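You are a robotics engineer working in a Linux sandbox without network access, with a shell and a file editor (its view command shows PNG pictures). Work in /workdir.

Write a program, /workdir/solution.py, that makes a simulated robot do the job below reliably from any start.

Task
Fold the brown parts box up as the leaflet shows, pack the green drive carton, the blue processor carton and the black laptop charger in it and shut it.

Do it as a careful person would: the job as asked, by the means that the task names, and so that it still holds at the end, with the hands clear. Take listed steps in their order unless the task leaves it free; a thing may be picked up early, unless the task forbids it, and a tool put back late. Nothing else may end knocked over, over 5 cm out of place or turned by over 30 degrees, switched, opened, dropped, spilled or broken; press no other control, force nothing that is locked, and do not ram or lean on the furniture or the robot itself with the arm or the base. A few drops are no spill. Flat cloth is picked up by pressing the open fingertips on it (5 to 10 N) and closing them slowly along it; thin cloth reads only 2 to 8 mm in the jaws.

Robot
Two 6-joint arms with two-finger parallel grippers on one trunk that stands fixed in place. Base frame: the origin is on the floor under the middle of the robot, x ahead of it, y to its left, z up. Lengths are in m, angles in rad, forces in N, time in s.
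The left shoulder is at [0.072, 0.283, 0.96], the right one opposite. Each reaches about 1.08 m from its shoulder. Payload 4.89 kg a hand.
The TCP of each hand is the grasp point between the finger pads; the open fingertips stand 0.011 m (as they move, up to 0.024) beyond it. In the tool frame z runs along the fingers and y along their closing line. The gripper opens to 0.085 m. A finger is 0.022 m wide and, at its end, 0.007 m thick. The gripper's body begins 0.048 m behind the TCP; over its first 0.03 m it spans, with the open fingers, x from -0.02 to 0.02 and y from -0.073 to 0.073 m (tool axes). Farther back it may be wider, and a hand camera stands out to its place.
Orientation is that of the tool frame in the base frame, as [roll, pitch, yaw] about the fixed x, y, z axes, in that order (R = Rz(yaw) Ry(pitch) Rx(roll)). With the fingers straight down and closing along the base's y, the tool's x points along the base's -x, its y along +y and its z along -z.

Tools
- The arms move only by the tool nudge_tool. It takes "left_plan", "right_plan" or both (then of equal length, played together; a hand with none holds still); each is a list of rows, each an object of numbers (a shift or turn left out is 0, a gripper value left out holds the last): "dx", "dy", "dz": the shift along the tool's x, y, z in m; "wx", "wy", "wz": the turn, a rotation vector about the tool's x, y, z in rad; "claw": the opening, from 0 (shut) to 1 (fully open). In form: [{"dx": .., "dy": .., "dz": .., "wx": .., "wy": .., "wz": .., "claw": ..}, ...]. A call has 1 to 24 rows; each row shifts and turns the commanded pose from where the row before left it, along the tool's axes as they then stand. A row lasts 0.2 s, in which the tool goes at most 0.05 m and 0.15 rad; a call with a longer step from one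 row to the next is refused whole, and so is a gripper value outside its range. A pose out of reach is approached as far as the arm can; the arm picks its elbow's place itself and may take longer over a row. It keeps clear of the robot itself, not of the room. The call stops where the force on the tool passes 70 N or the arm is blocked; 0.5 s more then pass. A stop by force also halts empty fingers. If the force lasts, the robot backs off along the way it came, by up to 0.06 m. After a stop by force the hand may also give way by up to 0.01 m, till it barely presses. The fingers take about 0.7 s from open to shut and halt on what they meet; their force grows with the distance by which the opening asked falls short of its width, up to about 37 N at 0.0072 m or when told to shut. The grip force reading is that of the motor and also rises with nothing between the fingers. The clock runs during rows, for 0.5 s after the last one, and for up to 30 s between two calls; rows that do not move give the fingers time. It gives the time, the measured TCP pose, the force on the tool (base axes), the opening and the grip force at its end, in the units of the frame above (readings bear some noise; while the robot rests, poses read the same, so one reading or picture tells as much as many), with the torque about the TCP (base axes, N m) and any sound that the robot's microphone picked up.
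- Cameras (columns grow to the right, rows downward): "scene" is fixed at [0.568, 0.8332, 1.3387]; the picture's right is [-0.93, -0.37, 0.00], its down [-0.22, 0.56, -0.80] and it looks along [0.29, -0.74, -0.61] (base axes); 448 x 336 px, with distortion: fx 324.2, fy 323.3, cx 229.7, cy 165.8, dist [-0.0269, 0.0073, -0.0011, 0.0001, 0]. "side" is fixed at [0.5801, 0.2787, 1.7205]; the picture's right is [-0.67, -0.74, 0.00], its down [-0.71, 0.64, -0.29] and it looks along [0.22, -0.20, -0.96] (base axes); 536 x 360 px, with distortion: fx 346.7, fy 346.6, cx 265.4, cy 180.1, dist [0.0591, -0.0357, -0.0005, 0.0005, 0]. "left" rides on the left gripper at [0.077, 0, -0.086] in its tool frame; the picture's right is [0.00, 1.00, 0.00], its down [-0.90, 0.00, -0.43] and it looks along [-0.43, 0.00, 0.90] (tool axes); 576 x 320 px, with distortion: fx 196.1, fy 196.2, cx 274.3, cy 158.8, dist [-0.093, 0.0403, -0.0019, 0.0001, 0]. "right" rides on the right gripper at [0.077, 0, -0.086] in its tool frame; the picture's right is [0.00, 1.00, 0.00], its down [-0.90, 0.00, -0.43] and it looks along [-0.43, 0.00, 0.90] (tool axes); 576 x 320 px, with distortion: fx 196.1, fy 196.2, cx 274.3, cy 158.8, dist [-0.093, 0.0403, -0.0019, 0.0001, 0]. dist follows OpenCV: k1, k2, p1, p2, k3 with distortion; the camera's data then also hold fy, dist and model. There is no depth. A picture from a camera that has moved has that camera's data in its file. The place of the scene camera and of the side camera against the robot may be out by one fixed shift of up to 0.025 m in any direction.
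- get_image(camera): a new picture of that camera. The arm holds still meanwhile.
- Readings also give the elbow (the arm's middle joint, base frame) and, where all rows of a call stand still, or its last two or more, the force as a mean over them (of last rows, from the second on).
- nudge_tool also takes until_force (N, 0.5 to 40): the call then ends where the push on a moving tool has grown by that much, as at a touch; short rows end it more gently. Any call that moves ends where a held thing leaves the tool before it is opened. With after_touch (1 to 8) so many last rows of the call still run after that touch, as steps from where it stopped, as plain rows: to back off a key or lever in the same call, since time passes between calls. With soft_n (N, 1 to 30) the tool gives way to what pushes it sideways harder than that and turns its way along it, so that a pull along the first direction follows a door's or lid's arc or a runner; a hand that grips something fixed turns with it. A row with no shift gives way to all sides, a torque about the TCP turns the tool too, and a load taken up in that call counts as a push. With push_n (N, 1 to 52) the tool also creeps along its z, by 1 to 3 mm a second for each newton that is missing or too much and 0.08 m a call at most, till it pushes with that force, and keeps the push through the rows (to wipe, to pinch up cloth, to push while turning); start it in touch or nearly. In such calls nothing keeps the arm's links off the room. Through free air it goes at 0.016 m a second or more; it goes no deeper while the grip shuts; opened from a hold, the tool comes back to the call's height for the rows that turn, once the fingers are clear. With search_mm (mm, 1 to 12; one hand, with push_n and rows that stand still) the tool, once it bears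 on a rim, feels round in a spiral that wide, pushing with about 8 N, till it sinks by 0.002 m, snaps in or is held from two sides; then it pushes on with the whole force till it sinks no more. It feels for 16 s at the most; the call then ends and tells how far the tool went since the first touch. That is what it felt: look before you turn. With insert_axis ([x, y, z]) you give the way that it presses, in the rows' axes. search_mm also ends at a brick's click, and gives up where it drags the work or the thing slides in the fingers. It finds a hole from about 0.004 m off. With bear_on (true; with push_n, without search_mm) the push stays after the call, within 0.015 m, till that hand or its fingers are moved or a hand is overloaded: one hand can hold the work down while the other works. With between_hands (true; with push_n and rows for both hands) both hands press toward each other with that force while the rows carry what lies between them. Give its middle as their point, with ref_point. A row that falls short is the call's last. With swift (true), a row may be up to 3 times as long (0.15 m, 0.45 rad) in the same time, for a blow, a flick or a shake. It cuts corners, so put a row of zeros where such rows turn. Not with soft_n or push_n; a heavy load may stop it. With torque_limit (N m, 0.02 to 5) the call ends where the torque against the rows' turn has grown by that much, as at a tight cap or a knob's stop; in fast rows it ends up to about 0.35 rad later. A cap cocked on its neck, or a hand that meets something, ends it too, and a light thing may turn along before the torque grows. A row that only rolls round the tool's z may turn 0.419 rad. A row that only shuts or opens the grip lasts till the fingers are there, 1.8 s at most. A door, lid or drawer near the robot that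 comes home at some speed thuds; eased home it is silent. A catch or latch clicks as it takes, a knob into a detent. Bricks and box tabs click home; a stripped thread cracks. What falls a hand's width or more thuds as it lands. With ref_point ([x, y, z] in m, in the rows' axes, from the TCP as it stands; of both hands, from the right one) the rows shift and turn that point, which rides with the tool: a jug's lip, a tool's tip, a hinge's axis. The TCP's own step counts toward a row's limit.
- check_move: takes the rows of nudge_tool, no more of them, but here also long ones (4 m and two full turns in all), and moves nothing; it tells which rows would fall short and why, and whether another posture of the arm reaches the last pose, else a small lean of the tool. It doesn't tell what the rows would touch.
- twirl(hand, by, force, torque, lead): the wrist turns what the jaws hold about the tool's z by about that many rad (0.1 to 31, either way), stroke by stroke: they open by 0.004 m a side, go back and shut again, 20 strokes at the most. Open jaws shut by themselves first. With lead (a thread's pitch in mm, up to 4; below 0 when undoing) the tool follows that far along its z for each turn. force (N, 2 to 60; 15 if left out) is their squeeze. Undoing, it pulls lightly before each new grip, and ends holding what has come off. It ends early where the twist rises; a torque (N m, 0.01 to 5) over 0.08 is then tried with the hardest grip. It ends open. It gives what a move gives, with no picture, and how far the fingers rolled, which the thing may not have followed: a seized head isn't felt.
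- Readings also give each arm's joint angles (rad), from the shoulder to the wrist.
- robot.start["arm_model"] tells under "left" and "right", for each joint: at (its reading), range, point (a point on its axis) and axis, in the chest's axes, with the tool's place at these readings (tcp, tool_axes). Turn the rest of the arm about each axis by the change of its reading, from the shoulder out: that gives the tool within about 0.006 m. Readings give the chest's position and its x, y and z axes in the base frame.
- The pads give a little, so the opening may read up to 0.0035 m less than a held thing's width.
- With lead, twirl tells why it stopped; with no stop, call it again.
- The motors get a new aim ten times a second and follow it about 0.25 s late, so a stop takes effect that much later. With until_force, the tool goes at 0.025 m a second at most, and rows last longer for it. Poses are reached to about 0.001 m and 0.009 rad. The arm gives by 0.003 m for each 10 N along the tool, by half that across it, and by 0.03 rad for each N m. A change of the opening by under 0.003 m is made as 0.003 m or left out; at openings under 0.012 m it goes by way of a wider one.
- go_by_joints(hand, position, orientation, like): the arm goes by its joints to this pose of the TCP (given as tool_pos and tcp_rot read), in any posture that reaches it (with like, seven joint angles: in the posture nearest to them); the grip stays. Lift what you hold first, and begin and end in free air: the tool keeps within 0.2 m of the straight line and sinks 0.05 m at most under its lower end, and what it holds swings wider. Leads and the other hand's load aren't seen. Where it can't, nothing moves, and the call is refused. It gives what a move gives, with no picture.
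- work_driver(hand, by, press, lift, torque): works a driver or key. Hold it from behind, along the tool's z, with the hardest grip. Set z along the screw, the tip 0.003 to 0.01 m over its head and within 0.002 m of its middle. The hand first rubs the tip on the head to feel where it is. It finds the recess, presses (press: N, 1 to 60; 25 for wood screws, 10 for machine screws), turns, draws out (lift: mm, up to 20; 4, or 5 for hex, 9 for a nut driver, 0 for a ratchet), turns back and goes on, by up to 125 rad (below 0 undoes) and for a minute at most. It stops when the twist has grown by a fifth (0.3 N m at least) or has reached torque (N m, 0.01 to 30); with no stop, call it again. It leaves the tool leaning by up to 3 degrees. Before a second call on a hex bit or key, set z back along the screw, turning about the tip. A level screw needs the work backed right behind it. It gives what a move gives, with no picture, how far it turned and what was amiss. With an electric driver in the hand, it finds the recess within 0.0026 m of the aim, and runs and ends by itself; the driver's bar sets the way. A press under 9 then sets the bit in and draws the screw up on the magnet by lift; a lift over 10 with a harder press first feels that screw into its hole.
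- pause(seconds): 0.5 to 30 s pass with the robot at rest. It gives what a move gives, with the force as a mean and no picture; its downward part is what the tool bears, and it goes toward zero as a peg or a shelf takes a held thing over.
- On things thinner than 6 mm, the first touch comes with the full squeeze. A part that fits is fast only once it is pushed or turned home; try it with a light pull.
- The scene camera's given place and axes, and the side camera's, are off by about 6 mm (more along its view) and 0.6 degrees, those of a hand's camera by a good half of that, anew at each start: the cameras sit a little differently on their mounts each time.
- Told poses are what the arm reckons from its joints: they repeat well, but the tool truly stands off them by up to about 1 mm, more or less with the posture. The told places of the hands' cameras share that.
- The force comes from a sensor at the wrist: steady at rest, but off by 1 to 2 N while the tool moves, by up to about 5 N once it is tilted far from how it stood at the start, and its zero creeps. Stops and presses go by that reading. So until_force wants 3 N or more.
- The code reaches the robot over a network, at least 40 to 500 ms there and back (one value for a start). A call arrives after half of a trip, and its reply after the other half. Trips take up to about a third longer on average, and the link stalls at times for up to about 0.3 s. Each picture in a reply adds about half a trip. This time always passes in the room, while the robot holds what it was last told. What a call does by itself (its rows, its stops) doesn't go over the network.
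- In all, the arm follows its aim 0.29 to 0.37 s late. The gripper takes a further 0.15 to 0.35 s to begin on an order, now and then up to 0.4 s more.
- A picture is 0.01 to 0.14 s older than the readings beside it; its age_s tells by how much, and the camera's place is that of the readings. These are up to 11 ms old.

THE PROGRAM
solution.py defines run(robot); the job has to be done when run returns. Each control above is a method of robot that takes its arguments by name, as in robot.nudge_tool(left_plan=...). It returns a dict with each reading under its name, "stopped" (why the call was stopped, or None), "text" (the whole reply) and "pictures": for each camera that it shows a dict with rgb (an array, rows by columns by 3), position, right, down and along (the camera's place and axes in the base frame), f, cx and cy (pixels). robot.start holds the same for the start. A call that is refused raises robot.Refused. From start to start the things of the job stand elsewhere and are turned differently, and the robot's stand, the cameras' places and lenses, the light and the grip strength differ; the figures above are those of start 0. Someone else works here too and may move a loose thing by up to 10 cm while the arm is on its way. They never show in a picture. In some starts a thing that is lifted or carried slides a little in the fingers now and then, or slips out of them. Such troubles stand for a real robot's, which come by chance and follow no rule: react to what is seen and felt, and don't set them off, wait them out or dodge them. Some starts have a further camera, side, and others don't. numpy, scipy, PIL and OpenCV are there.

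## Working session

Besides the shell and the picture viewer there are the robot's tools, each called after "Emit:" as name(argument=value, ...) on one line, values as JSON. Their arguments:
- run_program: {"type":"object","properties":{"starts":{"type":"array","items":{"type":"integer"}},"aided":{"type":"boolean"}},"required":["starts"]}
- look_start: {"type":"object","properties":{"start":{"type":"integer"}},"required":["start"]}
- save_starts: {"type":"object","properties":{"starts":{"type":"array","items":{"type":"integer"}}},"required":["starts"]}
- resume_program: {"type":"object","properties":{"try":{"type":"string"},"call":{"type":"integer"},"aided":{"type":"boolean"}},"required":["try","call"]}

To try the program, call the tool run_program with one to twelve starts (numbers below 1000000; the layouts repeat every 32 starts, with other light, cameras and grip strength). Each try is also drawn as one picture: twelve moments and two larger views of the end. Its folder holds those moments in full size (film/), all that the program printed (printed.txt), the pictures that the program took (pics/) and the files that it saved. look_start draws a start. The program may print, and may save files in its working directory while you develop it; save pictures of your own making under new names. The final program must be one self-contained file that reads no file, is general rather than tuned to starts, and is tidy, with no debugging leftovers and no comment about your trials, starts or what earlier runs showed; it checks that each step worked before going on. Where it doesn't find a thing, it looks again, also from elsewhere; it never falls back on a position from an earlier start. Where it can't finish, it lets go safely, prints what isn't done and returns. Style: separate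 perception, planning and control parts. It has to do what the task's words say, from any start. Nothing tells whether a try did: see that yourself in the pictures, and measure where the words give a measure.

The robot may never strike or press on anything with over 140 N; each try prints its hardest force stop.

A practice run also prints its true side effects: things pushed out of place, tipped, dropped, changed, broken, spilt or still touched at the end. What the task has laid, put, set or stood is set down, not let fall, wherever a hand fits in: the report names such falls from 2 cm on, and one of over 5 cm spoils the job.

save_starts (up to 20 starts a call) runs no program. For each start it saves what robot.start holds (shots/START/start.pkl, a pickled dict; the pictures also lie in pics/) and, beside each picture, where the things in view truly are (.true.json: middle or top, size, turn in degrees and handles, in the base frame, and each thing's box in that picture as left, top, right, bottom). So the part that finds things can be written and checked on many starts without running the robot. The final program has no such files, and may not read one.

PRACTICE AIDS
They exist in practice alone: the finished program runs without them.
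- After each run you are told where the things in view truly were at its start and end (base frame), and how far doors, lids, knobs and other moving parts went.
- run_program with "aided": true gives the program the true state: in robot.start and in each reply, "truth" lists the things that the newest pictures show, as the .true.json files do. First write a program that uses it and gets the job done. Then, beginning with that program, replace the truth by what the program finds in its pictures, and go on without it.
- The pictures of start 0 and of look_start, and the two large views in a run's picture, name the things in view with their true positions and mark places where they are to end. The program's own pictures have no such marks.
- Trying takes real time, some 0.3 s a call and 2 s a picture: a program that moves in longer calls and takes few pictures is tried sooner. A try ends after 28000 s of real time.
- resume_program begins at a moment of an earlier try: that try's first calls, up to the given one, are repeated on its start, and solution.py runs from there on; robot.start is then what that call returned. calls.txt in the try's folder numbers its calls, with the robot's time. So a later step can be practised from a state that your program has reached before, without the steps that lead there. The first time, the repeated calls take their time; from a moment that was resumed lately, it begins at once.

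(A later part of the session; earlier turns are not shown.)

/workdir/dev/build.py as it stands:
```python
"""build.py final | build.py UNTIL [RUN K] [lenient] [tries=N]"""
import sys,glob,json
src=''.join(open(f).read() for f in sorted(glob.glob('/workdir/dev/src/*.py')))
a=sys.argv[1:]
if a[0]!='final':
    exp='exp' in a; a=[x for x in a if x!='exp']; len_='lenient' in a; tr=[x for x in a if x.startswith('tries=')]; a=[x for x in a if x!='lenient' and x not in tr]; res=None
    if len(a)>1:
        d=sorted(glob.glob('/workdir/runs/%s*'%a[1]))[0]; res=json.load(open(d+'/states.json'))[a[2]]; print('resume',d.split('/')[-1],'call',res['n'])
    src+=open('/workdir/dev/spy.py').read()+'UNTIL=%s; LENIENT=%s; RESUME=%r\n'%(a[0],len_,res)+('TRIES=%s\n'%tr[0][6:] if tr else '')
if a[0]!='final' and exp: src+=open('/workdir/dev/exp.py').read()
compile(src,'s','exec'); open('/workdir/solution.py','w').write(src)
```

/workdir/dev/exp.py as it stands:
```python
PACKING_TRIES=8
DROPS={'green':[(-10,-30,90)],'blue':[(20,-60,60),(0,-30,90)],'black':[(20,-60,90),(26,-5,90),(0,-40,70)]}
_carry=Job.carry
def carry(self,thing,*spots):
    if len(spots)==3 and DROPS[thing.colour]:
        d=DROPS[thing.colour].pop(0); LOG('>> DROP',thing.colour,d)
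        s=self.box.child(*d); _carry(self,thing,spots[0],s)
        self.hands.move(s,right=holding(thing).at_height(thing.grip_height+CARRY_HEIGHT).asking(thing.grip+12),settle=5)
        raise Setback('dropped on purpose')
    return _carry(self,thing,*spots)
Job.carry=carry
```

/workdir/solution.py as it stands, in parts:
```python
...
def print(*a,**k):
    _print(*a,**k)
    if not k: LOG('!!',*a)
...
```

Emit:
run_program(starts=[23,24,25,26,27,29,30,31,7], aided=true)

```text
start 23: the program ran to its end; ended at 916 s after 320 calls; force stops 0; side effects: none; picture: runs/049_start23/film.png
truly, at the start (base frame, m): brown parts box middle [0.763, 0.067, 0.741], turned -1.0 degrees; green drive carton middle [0.858, -0.207, 0.749], turned -179.0 degrees; brown parts box inside top [0.763, 0.068, 0.743], turned -1.0 degrees; blue processor carton middle [0.742, -0.229, 0.75], turned -64.0 degrees; black laptop charger middle [0.962, -0.168, 0.753], turned 4.0 degrees; brown parts box left lid wing middle [0.66, 0.271, 0.741], turned to 0.0 degrees (shut 90.0, open 0.0); brown parts box lid middle [0.767, 0.266, 0.741], turned to 0.0 degrees (shut 90.0, open 0.0); brown parts box left back ear middle [0.648, 0.171, 0.741], turned to 0.0 degrees (shut 90.0, open 0.0); brown parts box lid flap middle [0.769, 0.358, 0.741], turned to 0.0 degrees (shut 90.0, open 0.0); brown parts box back wall middle [0.765, 0.169, 0.741], turned to -0.0 degrees (shut 90.0, open 0.0); dirty fan middle [0.71, 0.46, 0.752], turned -90.0 degrees; brown parts box right lid wing middle [0.873, 0.267, 0.741], turned to 0.0 degrees (shut 90.0, open 0.0); brown parts box left side middle [0.645, 0.069, 0.741], turned to -0.0 degrees (shut 90.0, open 0.0); brown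 parts box right back ear middle [0.882, 0.166, 0.741], turned to 0.0 degrees (shut 90.0, open 0.0); ribbed parts rest middle [0.875, 0.45, 0.746], turned -90.0 degrees; knurled thumb nut middle [0.805, 0.585, 0.841], turned -90.0 degrees
truly, at the end (base frame, m): brown parts box middle [0.736, 0.052, 0.741], turned 0.0 degrees; green drive carton middle [0.696, 0.053, 0.752], turned -90.0 degrees; brown parts box inside top [0.736, 0.054, 0.743], turned 0.0 degrees; blue processor carton middle [0.766, 0.084, 0.753], turned 0.0 degrees; black laptop charger middle [0.765, 0.024, 0.756], turned -1.0 degrees; brown parts box wall top middle [0.736, -0.022, 0.793], turned to 80.0 degrees (shut 90.0, open 0.0); brown parts box lid flap middle [0.736, -0.013, 0.771], turned to 86.9 degrees (shut 90.0, open 0.0); brown parts box front wall middle [0.736, -0.025, 0.767], turned to 89.5 degrees (shut 90.0, open 0.0); brown parts box inner wall middle [0.736, -0.018, 0.769], turned to 99.1 degrees (shut 90.0, open 0.0); brown parts box lid middle [0.736, 0.059, 0.792], turned to 92.8 degrees (shut 90.0, open 0.0); brown parts box right front ear middle [0.798, -0.021, 0.767], turned to 89.6 degrees (shut 90.0, open 0.0); brown parts box left front ear middle [0.675, -0.021, 0.767], turned to 89.6 degrees (shut 90.0, open 0.0); brown parts box right lid wing middle [0.824, 0.056, 0.773], turned to 88.1 degrees (shut 90.0, open 0.0); brown parts box left lid wing middle [0.649, 0.056, 0.773], turned to 88.3 degrees (shut 90.0, open 0.0); brown parts box right side middle [0.828, 0.052, 0.767], turned to 90.6 degrees (shut 90.0, open 0.0); brown parts box left side middle [0.645, 0.052, 0.767], turned to 90.6 degrees (shut 90.0, open 0.0)
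truly, parts that move: brown parts box left lid wing turns from 90 (shut) to 0 (open) degrees: 0 at the start, -4.6 to 147.8 on the way, 88.3 at the end; brown parts box lid turns from 90 (shut) to 0 (open) degrees: 0 at the start, -0.8 to 92.8 on the way, 92.8 at the end; brown parts box left back ear turns from 90 (shut) to 0 (open) degrees: 0 at the start, -45 to 164.7 on the way, 90.2 at the end; brown parts box lid flap turns from 90 (shut) to 0 (open) degrees: 0 at the start, 0 to 136.4 on the way, 86.9 at the end; brown parts box back wall turns from 90 (shut) to 0 (open) degrees: -0 at the start, -0 to 90.5 on the way, 90.3 at the end; brown parts box right lid wing turns from 90 (shut) to 0 (open) degrees: 0 at the start, 0 to 145.7 on the way, 88.1 at the end; brown parts box left side turns from 90 (shut) to 0 (open) degrees: -0 at the start, -3.4 to 150.8 on the way, 90.6 at the end; brown parts box right back ear turns from 90 (shut) to 0 (open) degrees: 0 at the start, -53.5 to 167.2 on the way, 90.7 at the end

start 24: the program ran to its end; ended at 851 s after 347 calls; force stops 0; side effects: none; picture: runs/049_start24/film.png
truly, at the start (base frame, m): brown parts box middle [0.775, 0.159, 0.741], turned -19.0 degrees; green drive carton middle [0.765, -0.142, 0.749], turned -22.0 degrees; brown parts box inside top [0.776, 0.161, 0.743], turned -19.0 degrees; blue processor carton middle [0.653, -0.059, 0.75], turned -117.0 degrees; black laptop charger middle [0.906, -0.122, 0.753], turned -112.0 degrees; brown parts box left side middle [0.665, 0.197, 0.741], turned to 0.0 degrees (shut 90.0, open 0.0); brown parts box left back ear middle [0.698, 0.294, 0.741], turned to 0.0 degrees (shut 90.0, open 0.0); brown parts box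 left front ear middle [0.631, 0.101, 0.741], turned to -0.0 degrees (shut 90.0, open 0.0); brown parts box left lid wing middle [0.741, 0.385, 0.741], turned to 0.0 degrees (shut 90.0, open 0.0); brown parts box inner wall middle [0.723, 0.008, 0.741], turned to -0.0 degrees (shut 90.0, open 0.0); brown parts box back wall middle [0.809, 0.256, 0.741], turned to -0.0 degrees (shut 90.0, open 0.0); large fan rotor middle [0.91, -0.38, 0.961], turned to 0.0 degrees (shut 0.0, open 360.0); large case fan middle [0.91, -0.38, 0.96], turned -90.0 degrees; brown parts box wall top middle [0.732, 0.035, 0.741], turned to -0.0 degrees (shut 90.0, open 0.0); brown parts box front wall middle [0.742, 0.062, 0.741], turned to -0.0 degrees (shut 90.0, open 0.0); dirty fan middle [0.66, 0.56, 0.752], turned -90.0 degrees
truly, at the end (base frame, m): brown parts box middle [0.686, 0.117, 0.741], turned 0.0 degrees; green drive carton middle [0.648, 0.119, 0.752], turned 91.0 degrees; brown parts box inside top [0.686, 0.118, 0.743], turned 0.0 degrees; blue processor carton middle [0.717, 0.15, 0.753], turned -90.0 degrees; black laptop charger middle [0.716, 0.089, 0.756], turned -1.0 degrees; brown parts box wall top middle [0.686, 0.043, 0.793], turned to 80.9 degrees (shut 90.0, open 0.0); brown parts box lid flap middle [0.686, 0.051, 0.773], turned to 87.7 degrees (shut 90.0, open 0.0); brown parts box front wall middle [0.686, 0.04, 0.767], turned to 89.5 degrees (shut 90.0, open 0.0); brown parts box inner wall middle [0.686, 0.047, 0.768], turned to 98.2 degrees (shut 90.0, open 0.0); brown parts box lid middle [0.686, 0.124, 0.793], turned to 91.9 degrees (shut 90.0, open 0.0); brown parts box right front ear middle [0.748, 0.043, 0.767], turned to 89.6 degrees (shut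 90.0, open 0.0); brown parts box left front ear middle [0.624, 0.043, 0.767], turned to 89.6 degrees (shut 90.0, open 0.0); brown parts box right lid wing middle [0.774, 0.12, 0.774], turned to 88.1 degrees (shut 90.0, open 0.0); brown parts box left lid wing middle [0.599, 0.121, 0.774], turned to 89.1 degrees (shut 90.0, open 0.0); brown parts box right side middle [0.778, 0.116, 0.767], turned to 90.5 degrees (shut 90.0, open 0.0); brown parts box left side middle [0.595, 0.117, 0.767], turned to 90.2 degrees (shut 90.0, open 0.0)
truly, parts that move: brown parts box left side turns from 90 (shut) to 0 (open) degrees: 0 at the start, -3 to 150.5 on the way, 90.2 at the end; brown parts box left back ear turns from 90 (shut) to 0 (open) degrees: 0 at the start, -44.1 to 163.8 on the way, 88.5 at the end; brown parts box left front ear turns from 90 (shut) to 0 (open) degrees: -0 at the start, -44.2 to 162 on the way, 89.6 at the end; brown parts box left lid wing turns from 90 (shut) to 0 (open) degrees: 0 at the start, -4.9 to 149.2 on the way, 89.1 at the end; brown parts box inner wall turns from 90 (shut) to 0 (open) degrees: -0 at the start, -0 to 117.2 on the way, 98.2 at the end; brown parts box back wall turns from 90 (shut) to 0 (open) degrees: -0 at the start, -0.1 to 90.5 on the way, 90.2 at the end; large fan rotor turns from 0 (shut) to 360 (open) degrees: 0 at the start, 0 to 0 on the way, 0 at the end; brown parts box wall top turns from 90 (shut) to 0 (open) degrees: -0 at the start, -0 to 98.6 on the way, 80.9 at the end

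start 25: the program ran to its end; ended at 897 s after 324 calls; force stops 0; side effects: none; picture: runs/049_start25/film.png
truly, at the start (base frame, m): brown parts box middle [0.796, 0.127, 0.741], turned 25.0 degrees; green drive carton middle [0.966, -0.112, 0.749], turned -86.0 degrees; brown parts box inside top [0.796, 0.128, 0.743], turned 25.0 degrees; blue processor carton middle [0.753, -0.178, 0.75], turned -54.0 degrees; black laptop charger middle [0.884, -0.171, 0.753], turned -21.0 degrees; brown parts box left lid wing middle [0.614, 0.265, 0.741], turned to 0.0 degrees (shut 90.0, open 0.0); brown parts box lid middle [0.712, 0.307, 0.741], turned to 0.0 degrees (shut 90.0, open 0.0); brown parts box lid flap middle [0.673, 0.391, 0.741], turned to 0.0 degrees (shut 90.0, open 0.0); brown parts box left back ear middle [0.647, 0.17, 0.741], turned to 0.0 degrees (shut 90.0, open 0.0); brown parts box back wall middle [0.753, 0.219, 0.741], turned to -0.0 degrees (shut 90.0, open 0.0); large fan rotor middle [0.91, -0.43, 0.961], turned to 0.0 degrees (shut 0.0, open 360.0); large case fan middle [0.91, -0.43, 0.96], turned -90.0 degrees; brown parts box right lid wing middle [0.807, 0.355, 0.741], turned to 0.0 degrees (shut 90.0, open 0.0); dirty fan middle [0.66, 0.51, 0.752], turned -90.0 degrees; brown parts box right back ear middle [0.859, 0.268, 0.741], turned to 0.0 degrees (shut 90.0, open 0.0); brown parts box left side middle [0.69, 0.077, 0.741], turned to 0.0 degrees (shut 90.0, open 0.0)
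truly, at the end (base frame, m): brown parts box middle [0.686, 0.092, 0.741], turned 0.0 degrees; green drive carton middle [0.644, 0.095, 0.752], turned -90.0 degrees; brown parts box inside top [0.686, 0.094, 0.743], turned 0.0 degrees; blue processor carton middle [0.714, 0.127, 0.753], turned 0.0 degrees; black laptop charger middle [0.715, 0.066, 0.756], turned 0.0 degrees; brown parts box wall top middle [0.685, 0.019, 0.793], turned to 82.0 degrees (shut 90.0, open 0.0); brown parts box lid flap middle [0.685, 0.027, 0.772], turned to 87.6 degrees (shut 90.0, open 0.0); brown parts box front wall middle [0.685, 0.015, 0.767], turned to 89.5 degrees (shut 90.0, open 0.0); brown parts box inner wall middle [0.685, 0.023, 0.768], turned to 97.1 degrees (shut 90.0, open 0.0); brown parts box lid middle [0.686, 0.099, 0.793], turned to 92.1 degrees (shut 90.0, open 0.0); brown parts box right front ear middle [0.747, 0.018, 0.767], turned to 89.6 degrees (shut 90.0, open 0.0); brown parts box left front ear middle [0.623, 0.019, 0.767], turned to 89.6 degrees (shut 90.0, open 0.0); brown parts box right lid wing middle [0.773, 0.096, 0.774], turned to 88.1 degrees (shut 90.0, open 0.0); brown parts box left lid wing middle [0.598, 0.097, 0.774], turned to 89.2 degrees (shut 90.0, open 0.0); brown parts box right side middle [0.777, 0.092, 0.767], turned to 90.6 degrees (shut 90.0, open 0.0); brown parts box left side middle [0.594, 0.093, 0.767], turned to 90.2 degrees (shut 90.0, open 0.0)
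truly, parts that move: brown parts box left lid wing turns from 90 (shut) to 0 (open) degrees: 0 at the start, -3.8 to 149.2 on the way, 89.2 at the end; brown parts box lid turns from 90 (shut) to 0 (open) degrees: 0 at the start, -0.7 to 92.2 on the way, 92.1 at the end; brown parts box lid flap turns from 90 (shut) to 0 (open) degrees: 0 at the start, 0 to 136.6 on the way, 87.6 at the end; brown parts box left back ear turns from 90 (shut) to 0 (open) degrees: 0 at the start, -43.4 to 166.1 on the way, 90.2 at the end; brown parts box back wall turns from 90 (shut) to 0 (open) degrees: -0 at the start, -0 to 90.5 on the way, 90.4 at the end; large fan rotor turns from 0 (shut) to 360 (open) degrees: 0 at the start, 0 to 0 on the way, 0 at the end; brown parts box right lid wing turns from 90 (shut) to 0 (open) degrees: 0 at the start, 0 to 146.4 on the way, 88.1 at the end; brown parts box right back ear turns from 90 (shut) to 0 (open) degrees: 0 at the start, -49.5 to 166 on the way, 90.3 at the end

start 26: the program ran to its end; ended at 812 s after 310 calls; force stops 0; side effects: none; picture: runs/049_start26/film.png
truly, at the start (base frame, m): brown parts box middle [0.765, 0.128, 0.741], turned -13.0 degrees; green drive carton middle [0.825, -0.148, 0.749], turned 141.0 degrees; brown parts box inside top [0.766, 0.129, 0.743], turned -13.0 degrees; blue processor carton middle [0.699, -0.105, 0.75], turned 30.0 degrees; black laptop charger middle [0.995, -0.103, 0.753], turned -61.0 degrees; brown parts box left side middle [0.651, 0.154, 0.741], turned to -0.0 degrees (shut 90.0, open 0.0); brown parts box left back ear middle [0.674, 0.253, 0.741], turned to 0.0 degrees (shut 90.0, open 0.0); brown parts box left front ear middle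 [0.628, 0.054, 0.741], turned to -0.0 degrees (shut 90.0, open 0.0); brown parts box inner wall middle [0.73, -0.028, 0.741], turned to -0.0 degrees (shut 90.0, open 0.0); large fan rotor middle [0.96, -0.38, 0.961], turned to 0.0 degrees (shut 0.0, open 360.0); large case fan middle [0.96, -0.38, 0.96], turned -90.0 degrees; brown parts box left lid wing middle [0.706, 0.349, 0.741], turned to 0.0 degrees (shut 90.0, open 0.0); brown parts box wall top middle [0.736, 0.0, 0.741], turned to -0.0 degrees (shut 90.0, open 0.0); brown parts box back wall middle [0.788, 0.227, 0.741], turned to -0.0 degrees (shut 90.0, open 0.0); brown parts box front wall middle [0.742, 0.028, 0.741], turned to -0.0 degrees (shut 90.0, open 0.0); brown parts box right front ear middle [0.856, 0.002, 0.741], turned to -0.0 degrees (shut 90.0, open 0.0)
truly, at the end (base frame, m): brown parts box middle [0.737, 0.113, 0.741], turned 0.0 degrees; green drive carton middle [0.698, 0.113, 0.752], turned 90.0 degrees; brown parts box inside top [0.737, 0.115, 0.743], turned 0.0 degrees; blue processor carton middle [0.767, 0.144, 0.753], turned 90.0 degrees; black laptop charger middle [0.767, 0.082, 0.756], turned -1.0 degrees; brown parts box wall top middle [0.737, 0.039, 0.793], turned to 81.7 degrees (shut 90.0, open 0.0); brown parts box lid flap middle [0.737, 0.048, 0.772], turned to 87.6 degrees (shut 90.0, open 0.0); brown parts box front wall middle [0.737, 0.036, 0.767], turned to 89.5 degrees (shut 90.0, open 0.0); brown parts box inner wall middle [0.737, 0.043, 0.768], turned to 97.4 degrees (shut 90.0, open 0.0); brown parts box lid middle [0.737, 0.12, 0.793], turned to 92.1 degrees (shut 90.0, open 0.0); brown parts box right front ear middle [0.799, 0.039, 0.767], turned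 to 89.6 degrees (shut 90.0, open 0.0); brown parts box left front ear middle [0.675, 0.04, 0.767], turned to 89.6 degrees (shut 90.0, open 0.0); brown parts box right lid wing middle [0.825, 0.116, 0.774], turned to 88.1 degrees (shut 90.0, open 0.0); brown parts box left lid wing middle [0.65, 0.117, 0.774], turned to 88.0 degrees (shut 90.0, open 0.0); brown parts box right side middle [0.829, 0.112, 0.767], turned to 90.4 degrees (shut 90.0, open 0.0); brown parts box left side middle [0.646, 0.113, 0.767], turned to 90.2 degrees (shut 90.0, open 0.0)
truly, parts that move: brown parts box left side turns from 90 (shut) to 0 (open) degrees: -0 at the start, -3.1 to 150.1 on the way, 90.2 at the end; brown parts box left back ear turns from 90 (shut) to 0 (open) degrees: 0 at the start, -42.5 to 167.2 on the way, 90.8 at the end; brown parts box left front ear turns from 90 (shut) to 0 (open) degrees: -0 at the start, -42.5 to 161.9 on the way, 89.6 at the end; brown parts box inner wall turns from 90 (shut) to 0 (open) degrees: -0 at the start, -0.1 to 109.2 on the way, 97.4 at the end; large fan rotor turns from 0 (shut) to 360 (open) degrees: 0 at the start, 0 to 0 on the way, 0 at the end; brown parts box left lid wing turns from 90 (shut) to 0 (open) degrees: 0 at the start, -5.6 to 146.6 on the way, 88 at the end; brown parts box wall top turns from 90 (shut) to 0 (open) degrees: -0 at the start, -0 to 98.6 on the way, 81.7 at the end; brown parts box back wall turns from 90 (shut) to 0 (open) degrees: -0 at the start, -0.1 to 90.5 on the way, 90.4 at the end

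start 27: the program ran to its end; ended at 921 s after 330 calls; force stops 0; side effects: none; picture: runs/049_start27/film.png
truly, at the start (base frame, m): brown parts box middle [0.753, 0.123, 0.741], turned -5.0 degrees; green drive carton middle [0.817, -0.144, 0.749], turned 25.0 degrees; brown parts box inside top [0.753, 0.124, 0.743], turned -5.0 degrees; blue processor carton middle [0.704, -0.148, 0.75], turned 47.0 degrees; black laptop charger middle [0.941, -0.098, 0.753], turned 26.0 degrees; brown parts box left lid wing middle [0.665, 0.334, 0.741], turned to 0.0 degrees (shut 90.0, open 0.0); brown parts box left back ear middle [0.645, 0.235, 0.741], turned to 0.0 degrees (shut 90.0, open 0.0); brown parts box lid middle [0.771, 0.321, 0.741], turned to 0.0 degrees (shut 90.0, open 0.0); brown parts box back wall middle [0.762, 0.225, 0.741], turned to -0.0 degrees (shut 90.0, open 0.0); brown parts box lid flap middle [0.779, 0.413, 0.741], turned to 0.0 degrees (shut 90.0, open 0.0); brown parts box left side middle [0.636, 0.134, 0.741], turned to 0.0 degrees (shut 90.0, open 0.0); large fan rotor middle [0.91, -0.38, 0.961], turned to 0.0 degrees (shut 0.0, open 360.0); large case fan middle [0.91, -0.38, 0.96], turned -90.0 degrees; dirty fan middle [0.66, 0.56, 0.752], turned -90.0 degrees; brown parts box right lid wing middle [0.877, 0.315, 0.741], turned to 0.0 degrees (shut 90.0, open 0.0); brown parts box right back ear middle [0.878, 0.213, 0.741], turned to 0.0 degrees (shut 90.0, open 0.0)
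truly, at the end (base frame, m): brown parts box middle [0.687, 0.111, 0.741], turned 0.0 degrees; green drive carton middle [0.646, 0.112, 0.752], turned 90.0 degrees; brown parts box inside top [0.687, 0.113, 0.743], turned 0.0 degrees; blue processor carton middle [0.716, 0.144, 0.753], turned 90.0 degrees; black laptop charger middle [0.715, 0.084, 0.756], turned 0.0 degrees; brown parts box wall top middle [0.687, 0.038, 0.793], turned to 79.9 degrees (shut 90.0, open 0.0); brown parts box lid flap middle [0.687, 0.046, 0.772], turned to 87.8 degrees (shut 90.0, open 0.0); brown parts box front wall middle [0.687, 0.034, 0.767], turned to 89.5 degrees (shut 90.0, open 0.0); brown parts box inner wall middle [0.687, 0.042, 0.769], turned to 99.2 degrees (shut 90.0, open 0.0); brown parts box lid middle [0.687, 0.118, 0.793], turned to 91.9 degrees (shut 90.0, open 0.0); brown parts box right front ear middle [0.749, 0.038, 0.767], turned to 89.6 degrees (shut 90.0, open 0.0); brown parts box left front ear middle [0.625, 0.038, 0.767], turned to 89.6 degrees (shut 90.0, open 0.0); brown parts box right lid wing middle [0.775, 0.115, 0.773], turned to 88.2 degrees (shut 90.0, open 0.0); brown parts box left lid wing middle [0.6, 0.115, 0.773], turned to 89.2 degrees (shut 90.0, open 0.0); brown parts box right side middle [0.778, 0.111, 0.767], turned to 90.8 degrees (shut 90.0, open 0.0); brown parts box left side middle [0.596, 0.111, 0.767], turned to 90.6 degrees (shut 90.0, open 0.0)
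truly, parts that move: brown parts box left lid wing turns from 90 (shut) to 0 (open) degrees: 0 at the start, -4.9 to 149.3 on the way, 89.2 at the end; brown parts box left back ear turns from 90 (shut) to 0 (open) degrees: 0 at the start, -45.7 to 164 on the way, 95.4 at the end; brown parts box lid turns from 90 (shut) to 0 (open) degrees: 0 at the start, -0.7 to 92.1 on the way, 91.9 at the end; brown parts box back wall turns from 90 (shut) to 0 (open) degrees: -0 at the start, -0 to 90.6 on the way, 90.4 at the end; brown parts box lid flap turns from 90 (shut) to 0 (open) degrees: 0 at the start, 0 to 136.5 on the way, 87.8 at the end; brown parts box left side turns from 90 (shut) to 0 (open) degrees: 0 at the start, -2.3 to 150.9 on the way, 90.6 at the end; large fan rotor turns from 0 (shut) to 360 (open) degrees: 0 at the start, 0 to 0 on the way, 0 at the end; brown parts box right lid wing turns from 90 (shut) to 0 (open) degrees: 0 at the start, 0 to 147.2 on the way, 88.2 at the end

start 29: the program ran to its end; ended at 869 s after 301 calls; force stops 0; side effects: none; picture: runs/049_start29/film.png
truly, at the start (base frame, m): brown parts box middle [0.765, 0.091, 0.741], turned -18.0 degrees; green drive carton middle [0.774, -0.182, 0.749], turned -33.0 degrees; brown parts box inside top [0.765, 0.093, 0.743], turned -18.0 degrees; blue processor carton middle [0.668, -0.144, 0.75], turned -174.0 degrees; black laptop charger middle [0.945, -0.206, 0.753], turned -17.0 degrees; brown parts box left back ear middle [0.686, 0.225, 0.741], turned to 0.0 degrees (shut 90.0, open 0.0); brown parts box left side middle [0.654, 0.128, 0.741], turned to -0.0 degrees (shut 90.0, open 0.0); brown parts box left lid wing middle [0.727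, 0.317, 0.741], turned to 0.0 degrees (shut 90.0, open 0.0); brown parts box back wall middle [0.797, 0.189, 0.741], turned to -0.0 degrees (shut 90.0, open 0.0); brown parts box left front ear middle [0.621, 0.031, 0.741], turned to -0.0 degrees (shut 90.0, open 0.0); brown parts box lid middle [0.827, 0.281, 0.741], turned to 0.0 degrees (shut 90.0, open 0.0); brown parts box front wall middle [0.733, -0.006, 0.741], turned to -0.0 degrees (shut 90.0, open 0.0); brown parts box lid flap middle [0.857, 0.368, 0.741], turned to 0.0 degrees (shut 90.0, open 0.0); brown parts box wall top middle [0.723, -0.033, 0.741], turned to -0.0 degrees (shut 90.0, open 0.0); brown parts box right back ear middle [0.908, 0.151, 0.741], turned to 0.0 degrees (shut 90.0, open 0.0); dirty fan middle [0.71, 0.51, 0.752], turned -90.0 degrees
truly, at the end (base frame, m): brown parts box middle [0.737, 0.105, 0.741], turned 0.0 degrees; green drive carton middle [0.697, 0.104, 0.752], turned -91.0 degrees; brown parts box inside top [0.737, 0.107, 0.743], turned 0.0 degrees; blue processor carton middle [0.767, 0.138, 0.753], turned 180.0 degrees; black laptop charger middle [0.767, 0.077, 0.756], turned -1.0 degrees; brown parts box wall top middle [0.736, 0.032, 0.793], turned to 82.6 degrees (shut 90.0, open 0.0); brown parts box lid flap middle [0.736, 0.04, 0.771], turned to 87.0 degrees (shut 90.0, open 0.0); brown parts box front wall middle [0.736, 0.028, 0.767], turned to 89.5 degrees (shut 90.0, open 0.0); brown parts box inner wall middle [0.736, 0.035, 0.768], turned to 96.5 degrees (shut 90.0, open 0.0); brown parts box lid middle [0.737, 0.112, 0.792], turned to 92.7 degrees (shut 90.0, open 0.0); brown parts box left front ear middle [0.674, 0.032, 0.767], turned to 89.6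 degrees (shut 90.0, open 0.0); brown parts box right front ear middle [0.798, 0.031, 0.767], turned to 89.6 degrees (shut 90.0, open 0.0); brown parts box right lid wing middle [0.824, 0.109, 0.773], turned to 89.9 degrees (shut 90.0, open 0.0); brown parts box left lid wing middle [0.65, 0.11, 0.773], turned to 90.0 degrees (shut 90.0, open 0.0); brown parts box right side middle [0.828, 0.104, 0.767], turned to 90.6 degrees (shut 90.0, open 0.0); brown parts box left side middle [0.646, 0.106, 0.767], turned to 90.6 degrees (shut 90.0, open 0.0)
truly, parts that move: brown parts box left back ear turns from 90 (shut) to 0 (open) degrees: 0 at the start, -48.9 to 166.1 on the way, 90.1 at the end; brown parts box left side turns from 90 (shut) to 0 (open) degrees: -0 at the start, -2.9 to 151.8 on the way, 90.6 at the end; brown parts box left lid wing turns from 90 (shut) to 0 (open) degrees: 0 at the start, -4.5 to 150.6 on the way, 90 at the end; brown parts box back wall turns from 90 (shut) to 0 (open) degrees: -0 at the start, -0.1 to 90.5 on the way, 90.4 at the end; brown parts box left front ear turns from 90 (shut) to 0 (open) degrees: -0 at the start, -49 to 161.5 on the way, 89.6 at the end; brown parts box lid turns from 90 (shut) to 0 (open) degrees: 0 at the start, -0.9 to 92.7 on the way, 92.7 at the end; brown parts box front wall turns from 90 (shut) to 0 (open) degrees: -0 at the start, -0 to 90.9 on the way, 89.5 at the end; brown parts box lid flap turns from 90 (shut) to 0 (open) degrees: 0 at the start, 0 to 136.7 on the way, 87 at the end

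start 30: the program ran to its end; ended at 863 s after 305 calls; force stops 0; side effects: none; picture: runs/049_start30/film.png
truly, at the start (base frame, m): brown parts box middle [0.792, 0.103, 0.741], turned -1.0 degrees; green drive carton middle [0.836, -0.16, 0.749], turned 72.0 degrees; brown parts box inside top [0.792, 0.104, 0.743], turned -1.0 degrees; blue processor carton middle [0.716, -0.152, 0.75], turned 17.0 degrees; black laptop charger middle [0.962, -0.099, 0.753], turned 86.0 degrees; brown parts box left back ear middle [0.677, 0.207, 0.741], turned to 0.0 degrees (shut 90.0, open 0.0); brown parts box left side middle [0.675, 0.106, 0.741], turned to 0.0 degrees (shut 90.0, open 0.0); brown parts box left lid wing middle [0.691, 0.308, 0.741], turned to 0.0 degrees (shut 90.0, open 0.0); brown parts box back wall middle [0.794, 0.205, 0.741], turned to -0.0 degrees (shut 90.0, open 0.0); large fan rotor middle [0.96, -0.38, 0.961], turned to 0.0 degrees (shut 0.0, open 360.0); large case fan middle [0.96, -0.38, 0.96], turned -90.0 degrees; brown parts box lid middle [0.797, 0.302, 0.741], turned to 0.0 degrees (shut 90.0, open 0.0); brown parts box left front ear middle [0.672, 0.003, 0.741], turned to -0.0 degrees (shut 90.0, open 0.0); small fan rotor middle [0.96, -0.52, 0.961], turned to 0.0 degrees (shut 0.0, open 360.0); small case fan middle [0.96, -0.52, 0.96], turned -90.0 degrees; brown parts box lid flap middle [0.799, 0.394, 0.741], turned to 0.0 degrees (shut 90.0, open 0.0)
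truly, at the end (base frame, m): brown parts box middle [0.736, 0.112, 0.741], turned 0.0 degrees; green drive carton middle [0.693, 0.113, 0.752], turned -90.0 degrees; brown parts box inside top [0.736, 0.113, 0.743], turned 0.0 degrees; blue processor carton middle [0.763, 0.145, 0.753], turned 90.0 degrees; black laptop charger middle [0.763, 0.084, 0.756], turned -179.0 degrees; brown parts box wall top middle [0.736, 0.038, 0.793], turned to 81.4 degrees (shut 90.0, open 0.0); brown parts box lid flap middle [0.736, 0.046, 0.773], turned to 87.8 degrees (shut 90.0, open 0.0); brown parts box front wall middle [0.736, 0.035, 0.767], turned to 89.5 degrees (shut 90.0, open 0.0); brown parts box inner wall middle [0.736, 0.042, 0.768], turned to 97.7 degrees (shut 90.0, open 0.0); brown parts box lid middle [0.736, 0.119, 0.793], turned to 91.9 degrees (shut 90.0, open 0.0); brown parts box left front ear middle [0.674, 0.038, 0.767], turned to 89.6 degrees (shut 90.0, open 0.0); brown parts box right front ear middle [0.798, 0.038, 0.767], turned to 89.6 degrees (shut 90.0, open 0.0); brown parts box left lid wing middle [0.648, 0.115, 0.774], turned to 88.9 degrees (shut 90.0, open 0.0); brown parts box right lid wing middle [0.823, 0.116, 0.774], turned to 88.9 degrees (shut 90.0, open 0.0); brown parts box left side middle [0.645, 0.112, 0.767], turned to 90.6 degrees (shut 90.0, open 0.0); brown parts box right side middle [0.827, 0.112, 0.767], turned to 90.6 degrees (shut 90.0, open 0.0)
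truly, parts that move: brown parts box left back ear turns from 90 (shut) to 0 (open) degrees: 0 at the start, -47.6 to 166.1 on the way, 96.7 at the end; brown parts box left side turns from 90 (shut) to 0 (open) degrees: 0 at the start, -3 to 151.5 on the way, 90.6 at the end; brown parts box left lid wing turns from 90 (shut) to 0 (open) degrees: 0 at the start, -5.6 to 148.9 on the way, 88.9 at the end; brown parts box back wall turns from 90 (shut) to 0 (open) degrees: -0 at the start, -0 to 90.5 on the way, 90.5 at the end; large fan rotor turns from 0 (shut) to 360 (open) degrees: 0 at the start, 0 to 0 on the way, 0 at the end; brown parts box lid turns from 90 (shut) to 0 (open) degrees: 0 at the start, -0.8 to 92.2 on the way, 91.9 at the end; brown parts box left front ear turns from 90 (shut) to 0 (open) degrees: -0 at the start, -47.7 to 163.2 on the way, 89.6 at the end; small fan rotor turns from 0 (shut) to 360 (open) degrees: 0 at the start, 0 to 0 on the way, 0 at the end

start 31: the program ran to its end; ended at 816 s after 335 calls; force stops 0; side effects: none; picture: runs/049_start31/film.png
truly, at the start (base frame, m): brown parts box middle [0.779, 0.168, 0.741], turned 17.0 degrees; green drive carton middle [0.717, -0.064, 0.749], turned -25.0 degrees; brown parts box inside top [0.778, 0.169, 0.743], turned 17.0 degrees; blue processor carton middle [0.67, -0.154, 0.75], turned 5.0 degrees; black laptop charger middle [0.886, -0.142, 0.753], turned -15.0 degrees; brown parts box left back ear middle [0.637, 0.23, 0.741], turned to 0.0 degrees (shut 90.0, open 0.0); brown parts box left lid wing middle [0.617, 0.33, 0.741], turned to 0.0 degrees (shut 90.0, open 0.0); large fan rotor middle [0.91, -0.38, 0.961], turned to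 0.0 degrees (shut 0.0, open 360.0); large case fan middle [0.91, -0.38, 0.96], turned -90.0 degrees; brown parts box back wall middle [0.749, 0.265, 0.741], turned to -0.0 degrees (shut 90.0, open 0.0); brown parts box lid middle [0.72, 0.358, 0.741], turned to 0.0 degrees (shut 90.0, open 0.0); brown parts box left side middle [0.667, 0.133, 0.741], turned to 0.0 degrees (shut 90.0, open 0.0); brown parts box lid flap middle [0.693, 0.446, 0.741], turned to 0.0 degrees (shut 90.0, open 0.0); brown parts box right lid wing middle [0.821, 0.393, 0.741], turned to 0.0 degrees (shut 90.0, open 0.0); brown parts box right back ear middle [0.861, 0.299, 0.741], turned to 0.0 degrees (shut 90.0, open 0.0); brown parts box left front ear middle [0.697, 0.035, 0.741], turned to -0.0 degrees (shut 90.0, open 0.0)
truly, at the end (base frame, m): brown parts box middle [0.686, 0.116, 0.741], turned 1.0 degrees; green drive carton middle [0.647, 0.118, 0.752], turned 91.0 degrees; brown parts box inside top [0.686, 0.117, 0.743], turned 1.0 degrees; blue processor carton middle [0.716, 0.149, 0.753], turned 0.0 degrees; black laptop charger middle [0.717, 0.088, 0.756], turned 0.0 degrees; brown parts box wall top middle [0.687, 0.042, 0.793], turned to 80.9 degrees (shut 90.0, open 0.0); brown parts box lid flap middle [0.687, 0.051, 0.773], turned to 87.9 degrees (shut 90.0, open 0.0); brown parts box front wall middle [0.687, 0.039, 0.767], turned to 89.5 degrees (shut 90.0, open 0.0); brown parts box inner wall middle [0.687, 0.046, 0.768], turned to 98.1 degrees (shut 90.0, open 0.0); brown parts box lid middle [0.686, 0.123, 0.793], turned to 91.8 degrees (shut 90.0, open 0.0); brown parts box right front ear middle [0.749, 0.043, 0.767], turned to 89.6 degrees (shut 90.0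, open 0.0); brown parts box left front ear middle [0.625, 0.042, 0.767], turned to 89.6 degrees (shut 90.0, open 0.0); brown parts box right lid wing middle [0.774, 0.12, 0.774], turned to 88.1 degrees (shut 90.0, open 0.0); brown parts box left lid wing middle [0.599, 0.119, 0.774], turned to 88.6 degrees (shut 90.0, open 0.0); brown parts box right side middle [0.778, 0.117, 0.767], turned to 90.3 degrees (shut 90.0, open 0.0); brown parts box left side middle [0.595, 0.115, 0.767], turned to 90.3 degrees (shut 90.0, open 0.0)
truly, parts that move: brown parts box left back ear turns from 90 (shut) to 0 (open) degrees: 0 at the start, -49.5 to 166.2 on the way, 96.7 at the end; brown parts box left lid wing turns from 90 (shut) to 0 (open) degrees: 0 at the start, -3.8 to 148.3 on the way, 88.6 at the end; large fan rotor turns from 0 (shut) to 360 (open) degrees: 0 at the start, 0 to 0 on the way, 0 at the end; brown parts box back wall turns from 90 (shut) to 0 (open) degrees: -0 at the start, -0 to 90.5 on the way, 90.4 at the end; brown parts box lid turns from 90 (shut) to 0 (open) degrees: 0 at the start, -1 to 92.3 on the way, 91.8 at the end; brown parts box left side turns from 90 (shut) to 0 (open) degrees: 0 at the start, -2.1 to 152 on the way, 90.3 at the end; brown parts box lid flap turns from 90 (shut) to 0 (open) degrees: 0 at the start, 0 to 137.1 on the way, 87.9 at the end; brown parts box right lid wing turns from 90 (shut) to 0 (open) degrees: 0 at the start, 0 to 147.3 on the way, 88.1 at the end

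start 7: the program ran to its end; ended at 805 s after 330 calls; force stops 0; side effects: none; picture: runs/049_start7/film.png
truly, at the start (base frame, m): brown parts box middle [0.744, 0.159, 0.741], turned 32.0 degrees; green drive carton middle [0.773, -0.107, 0.749], turned 114.0 degrees; brown parts box inside top [0.743, 0.161, 0.743], turned 32.0 degrees; blue processor carton middle [0.661, -0.112, 0.75], turned -100.0 degrees; black laptop charger middle [0.871, -0.137, 0.753], turned 171.0 degrees; brown parts box left back ear middle [0.591, 0.183, 0.741], turned to 0.0 degrees (shut 90.0, open 0.0); brown parts box left lid wing middle [0.546, 0.274, 0.741], turned to 0.0 degrees (shut 90.0, open 0.0); brown parts box back wall middle [0.69, 0.246, 0.741], turned to -0.0 degrees (shut 90.0, open 0.0); brown parts box lid middle [0.638, 0.328, 0.741], turned to -0.0 degrees (shut 90.0, open 0.0); brown parts box left side middle [0.645, 0.097, 0.741], turned to 0.0 degrees (shut 90.0, open 0.0); brown parts box lid flap middle [0.589, 0.406, 0.741], turned to 0.0 degrees (shut 90.0, open 0.0); brown parts box right lid wing middle [0.727, 0.387, 0.741], turned to 0.0 degrees (shut 90.0, open 0.0); brown parts box right back ear middle [0.789, 0.307, 0.741], turned to 0.0 degrees (shut 90.0, open 0.0); brown parts box left front ear middle [0.7, 0.01, 0.741], turned to -0.0 degrees (shut 90.0, open 0.0); large fan rotor middle [0.91, -0.38, 0.961], turned to 0.0 degrees (shut 0.0, open 360.0); large case fan middle [0.91, -0.38, 0.96], turned -90.0 degrees
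truly, at the end (base frame, m): brown parts box middle [0.686, 0.115, 0.741], turned 0.0 degrees; green drive carton middle [0.646, 0.116, 0.752], turned 91.0 degrees; brown parts box inside top [0.686, 0.117, 0.743], turned 0.0 degrees; blue processor carton middle [0.715, 0.148, 0.753], turned -90.0 degrees; black laptop charger middle [0.716, 0.087, 0.756], turned 1.0 degrees; brown parts box wall top middle [0.686, 0.042, 0.793], turned to 82.0 degrees (shut 90.0, open 0.0); brown parts box lid flap middle [0.686, 0.05, 0.772], turned to 87.5 degrees (shut 90.0, open 0.0); brown parts box front wall middle [0.686, 0.039, 0.767], turned to 89.5 degrees (shut 90.0, open 0.0); brown parts box inner wall middle [0.686, 0.046, 0.768], turned to 97.1 degrees (shut 90.0, open 0.0); brown parts box lid middle [0.686, 0.123, 0.793], turned to 92.2 degrees (shut 90.0, open 0.0); brown parts box right front ear middle [0.748, 0.042, 0.767], turned to 89.6 degrees (shut 90.0, open 0.0); brown parts box left front ear middle [0.624, 0.042, 0.767], turned to 89.6 degrees (shut 90.0, open 0.0); brown parts box right lid wing middle [0.774, 0.12, 0.773], turned to 88.1 degrees (shut 90.0, open 0.0); brown parts box left lid wing middle [0.598, 0.119, 0.773], turned to 88.2 degrees (shut 90.0, open 0.0); brown parts box right side middle [0.777, 0.116, 0.767], turned to 90.4 degrees (shut 90.0, open 0.0); brown parts box left side middle [0.595, 0.115, 0.767], turned to 90.2 degrees (shut 90.0, open 0.0)
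truly, parts that move: brown parts box left back ear turns from 90 (shut) to 0 (open) degrees: 0 at the start, -47.1 to 165.1 on the way, 88.5 at the end; brown parts box left lid wing turns from 90 (shut) to 0 (open) degrees: 0 at the start, -4 to 147.6 on the way, 88.2 at the end; brown parts box back wall turns from 90 (shut) to 0 (open) degrees: -0 at the start, -0 to 90.5 on the way, 90.5 at the end; brown parts box lid turns from 90 (shut) to 0 (open) degrees: -0 at the start, -0.9 to 92.2 on the way, 92.2 at the end; brown parts box left side turns from 90 (shut) to 0 (open) degrees: 0 at the start, -2.8 to 151.3 on the way, 90.2 at the end; brown parts box lid flap turns from 90 (shut) to 0 (open) degrees: 0 at the start, 0 to 136.2 on the way, 87.5 at the end; brown parts box right lid wing turns from 90 (shut) to 0 (open) degrees: 0 at the start, 0 to 145.9 on the way, 88.1 at the end; brown parts box right back ear turns from 90 (shut) to 0 (open) degrees: 0 at the start, -54.5 to 166.2 on the way, 90 at the end
```

```bash
cd /workdir && grep -H "^!!" runs/049*/log.txt | cut -c1-160; grep -H "== end" runs/049*/log.txt | cut -c6-140; cat runs/049_start24/printed.txt | tail -5
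```

```text
049_start23/log.txt:== end t=915 Ls=91 Rs=91 Lfe=90 Rfe=90 Lbe=90 Rbe=91 fw=90 wt=80 iw=99 bw=90 lid=93 flap=87 Lw=88 Rw=88
049_start24/log.txt:== end t=850 Ls=90 Rs=90 Lfe=90 Rfe=90 Lbe=88 Rbe=91 fw=90 wt=81 iw=98 bw=90 lid=92 flap=88 Lw=89 Rw=88
049_start25/log.txt:== end t=896 Ls=90 Rs=91 Lfe=90 Rfe=90 Lbe=90 Rbe=90 fw=90 wt=82 iw=97 bw=90 lid=92 flap=88 Lw=89 Rw=88
049_start26/log.txt:== end t=811 Ls=90 Rs=90 Lfe=90 Rfe=90 Lbe=91 Rbe=90 fw=90 wt=82 iw=97 bw=90 lid=92 flap=88 Lw=88 Rw=88
049_start27/log.txt:== end t=920 Ls=91 Rs=91 Lfe=90 Rfe=90 Lbe=95 Rbe=92 fw=90 wt=80 iw=99 bw=90 lid=92 flap=88 Lw=89 Rw=88
049_start29/log.txt:== end t=867 Ls=91 Rs=91 Lfe=90 Rfe=90 Lbe=90 Rbe=90 fw=90 wt=83 iw=96 bw=90 lid=93 flap=87 Lw=90 Rw=90
049_start30/log.txt:== end t=862 Ls=91 Rs=91 Lfe=90 Rfe=90 Lbe=97 Rbe=90 fw=90 wt=81 iw=98 bw=90 lid=92 flap=88 Lw=89 Rw=89
049_start31/log.txt:== end t=816 Ls=90 Rs=90 Lfe=90 Rfe=90 Lbe=97 Rbe=89 fw=90 wt=81 iw=98 bw=90 lid=92 flap=88 Lw=89 Rw=88
049_start7/log.txt:== end t=805 Ls=90 Rs=90 Lfe=90 Rfe=90 Lbe=88 Rbe=90 fw=90 wt=82 iw=97 bw=90 lid=92 flap=88 Lw=88 Rw=88
```

View /workdir/runs/049_start24/film.png

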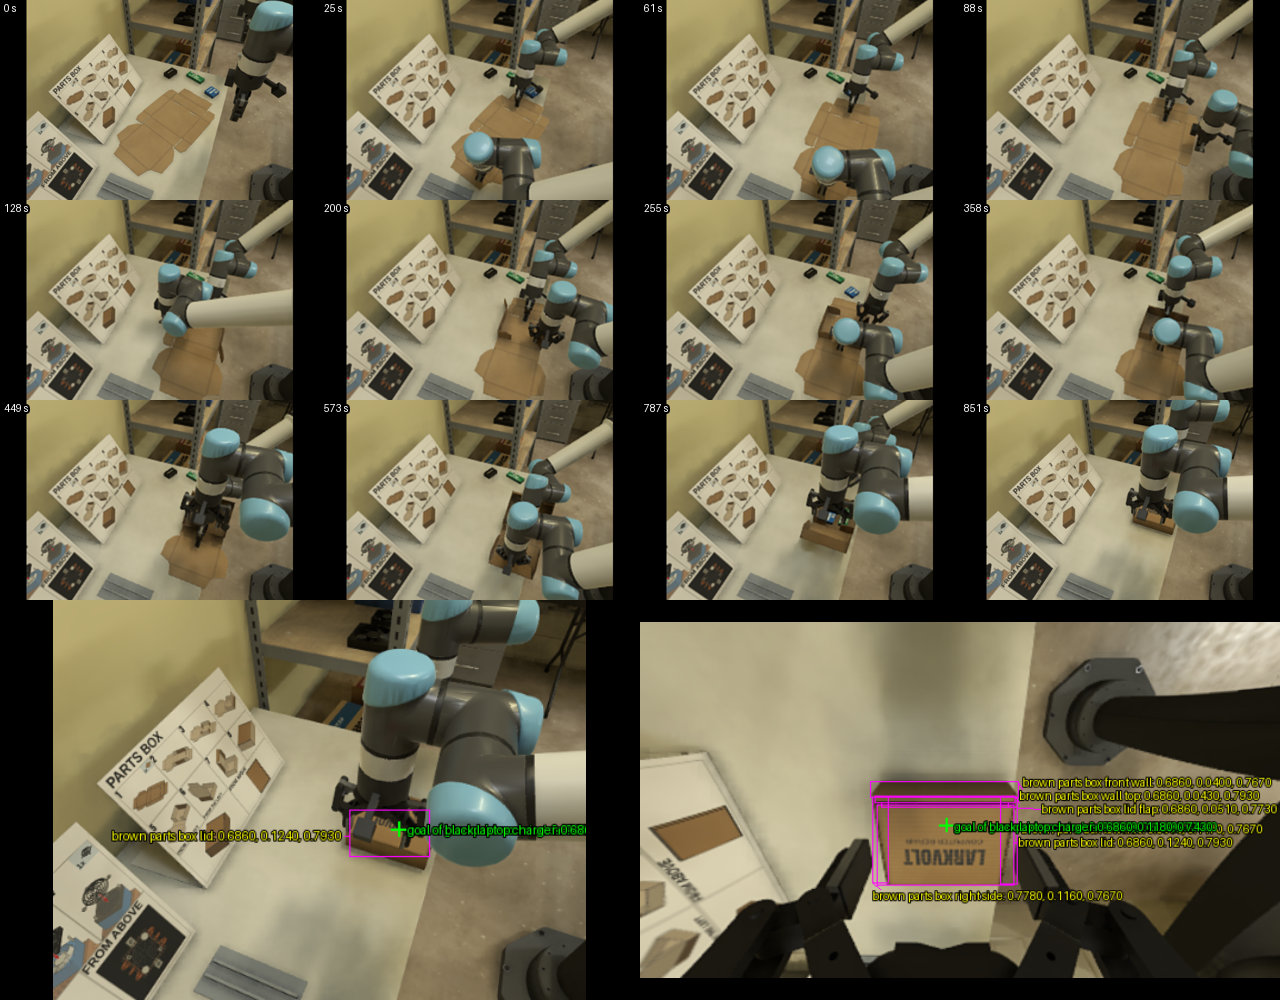

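```bash
cd /workdir && python3 dev/build.py final && (python3 -m pyflakes solution.py 2>&1 | head) ; python3 - <<'E'
import ast,re
src=open('solution.py').read(); t=ast.parse(src)
names=set()
for n in ast.walk(t):
    if isinstance(n,(ast.FunctionDef,ast.ClassDef)): names.add(n.name)
for n in t.body:
    if isinstance(n,ast.Assign):
        for x in ast.walk(n.targets[0]):
            if isinstance(x,ast.Name): names.add(x.id)
    if isinstance(n,(ast.Import,ast.ImportFrom)):
        for a in n.names: names.add((a.asname or a.name))
print('used once:',[n for n in names if len(re.findall(r'\b'+n+r'\b',src))<2])
# unused args / locals
for f in ast.walk(t):
    if isinstance(f,ast.FunctionDef):
        loads={x.id for x in ast.walk(f) if isinstance(x,ast.Name) and isinstance(x.ctx,ast.Load)}
        stores={x.id for x in ast.walk(f) if isinstance(x,ast.Name) and isinstance(x.ctx,ast.Store)}|{a.arg for a in f.args.args}
        u=[s for s in stores-loads if s not in('_','self')]
        if u: print(f.name,u)
L=src.split('\n'); print(len(L),'lines; >120:',[(i+1,len(l)) for i,l in enumerate(L) if len(l)>120])
attrs=set(re.findall(r'self\.(\w+)',src)); print([a for a in attrs if len(re.findall(r'\.'+a+r'\b',src))<2 and 'def '+a not in src])
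E
```

```text
python3.13: No module named pyflakes
used once: []
1973 lines; >120: [(357, 121), (468, 123), (500, 121), (778, 122), (858, 122), (1280, 122), (1369, 122), (1483, 121), (1622, 122), (1648, 123), (1748, 127), (1755, 121), (1756, 127)]
['radius']
```

```bash
cd /workdir && awk 'length>120 {print NR": "$0}' solution.py; grep -n "#" solution.py | grep -v "=====\|# ----" | cut -c1-150
```

```text
357:         blue = np.concatenate([np.where(view.shows('card', grid) < -0.9, sample(view.rgb[..., 2], view.project(grid)), 0)
468:     hits = np.concatenate([(each.weight > 0) & (abs(mark_errors(each, fit.frame, fit.bends)) < 1.3) for each in fit.marks])
500:         fit = max(fit, best_fit(lambda shape: climb(partial(card_cover, views, bends=shape), frame, steps)), key=support)
778:             margins += [posture.spare - 3, 3 * (self.most_pitch - posture.pitch), self.most_roll - 10 - abs(posture.roll)]
858:         routes[1:, 1:3] += random.normal(size=(299, 2, 3)) * [spread, spread, spread * (0.1 + abs(goal - start)[2] / 200)]
1280:                                      last[side][1] @ Rotation.from_rotvec(share * twist[side]).as_matrix(), goal[side][2])
1369:     (55, -85, 0), (55, 75, 0), (-85, 45, 90), (85, 45, 90), (-20, -40, 0), (-20, 60, -90), (-60, 100, 0), (-100, -40, 0))]
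1483:         seen = {thing: frame for thing, frame in seen.items() if frame and not (self.bends and in_tray(self.box, frame))}
1622:         hands.move(box, left=[crease.on_face(angle) for angle in (125, 105, 85)] + [clear, clear.moved(45 * UP)], step=12)
1648:             turn = self.arms['right'].first_within_reach(self.bench, self.box, leans, lambda at: ear_ways(side, -1, at)[0])
1748:         hands.move(box, left=[back_hook(20).moved(-25 * X), back_hook(20).moved(-55 * X)._replace(turn=attitude(10, 35, 190))],
1755:         leans = [attitude(toward + 90, lean, toward) for lean, toward in ((30, -90), (30, -110), (35, -120), (42, -125))]
1756:         turn = self.arms['right'].first_within_reach(self.bench, self.box, leans, lambda at: [Way(np.add(spot, 100 * UP), at)])
21:# Shapes
107:# The blank. Hinges lie in the middle of the card's thickness.
212:# Perception
215:BENCH_HEIGHT = 740.0        # first guess; the height is then felt with the fingertips
216:CELL = 4.0                  # of the plan view
217:CARD_BLUE_TO_RED = 0.66     # of card, against the bench's white
221:# Edge points of the box that were found in a view: the panel and flat place of each,
222:# where it was seen, the edge's normal in the picture and how much it counts.
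688:# Planning
692:FLANK = 11.0                # half a finger's width
694:SHELF = (215.0, -25.0)      # the shelf fills what lies beyond this x and right of this y of the bench
695:OVERHANG_PLACE = 58.0       # the box's middle from the bench's edge: its near side then hangs over
696:DRAG_LAG = 7.0              # by how far a dragging fingertip trails its aim
697:CARRY_HEIGHT = 72.0         # of a carried thing's underside, which clears the walls
698:TIPPING_SLANT = 42.0        # a thing that stands on edge is set down so aslant that it tips onto a face
699:# What the fingers keep off in the box's frame: the tray, widened for their knuckles, and the open lid.
704:# The stretch that an arm has to spare, its wrist's angles, and balls (middle, radius) round its links.
861:        route[1:3, 0] += 25         # it turns more readily while it slides
1104:LEVEL = about(Y, -83) @ attitude(-90)       # a little downward, or the wrist meets its stop
1180:# Control
1185:STIFFNESS = 2.5             # N per mm by which a pressing hand is commanded on
1357:# The job
1381:        self.astray = None          # about where the thing being packed is, if it doesn't lie flat on the bench
```

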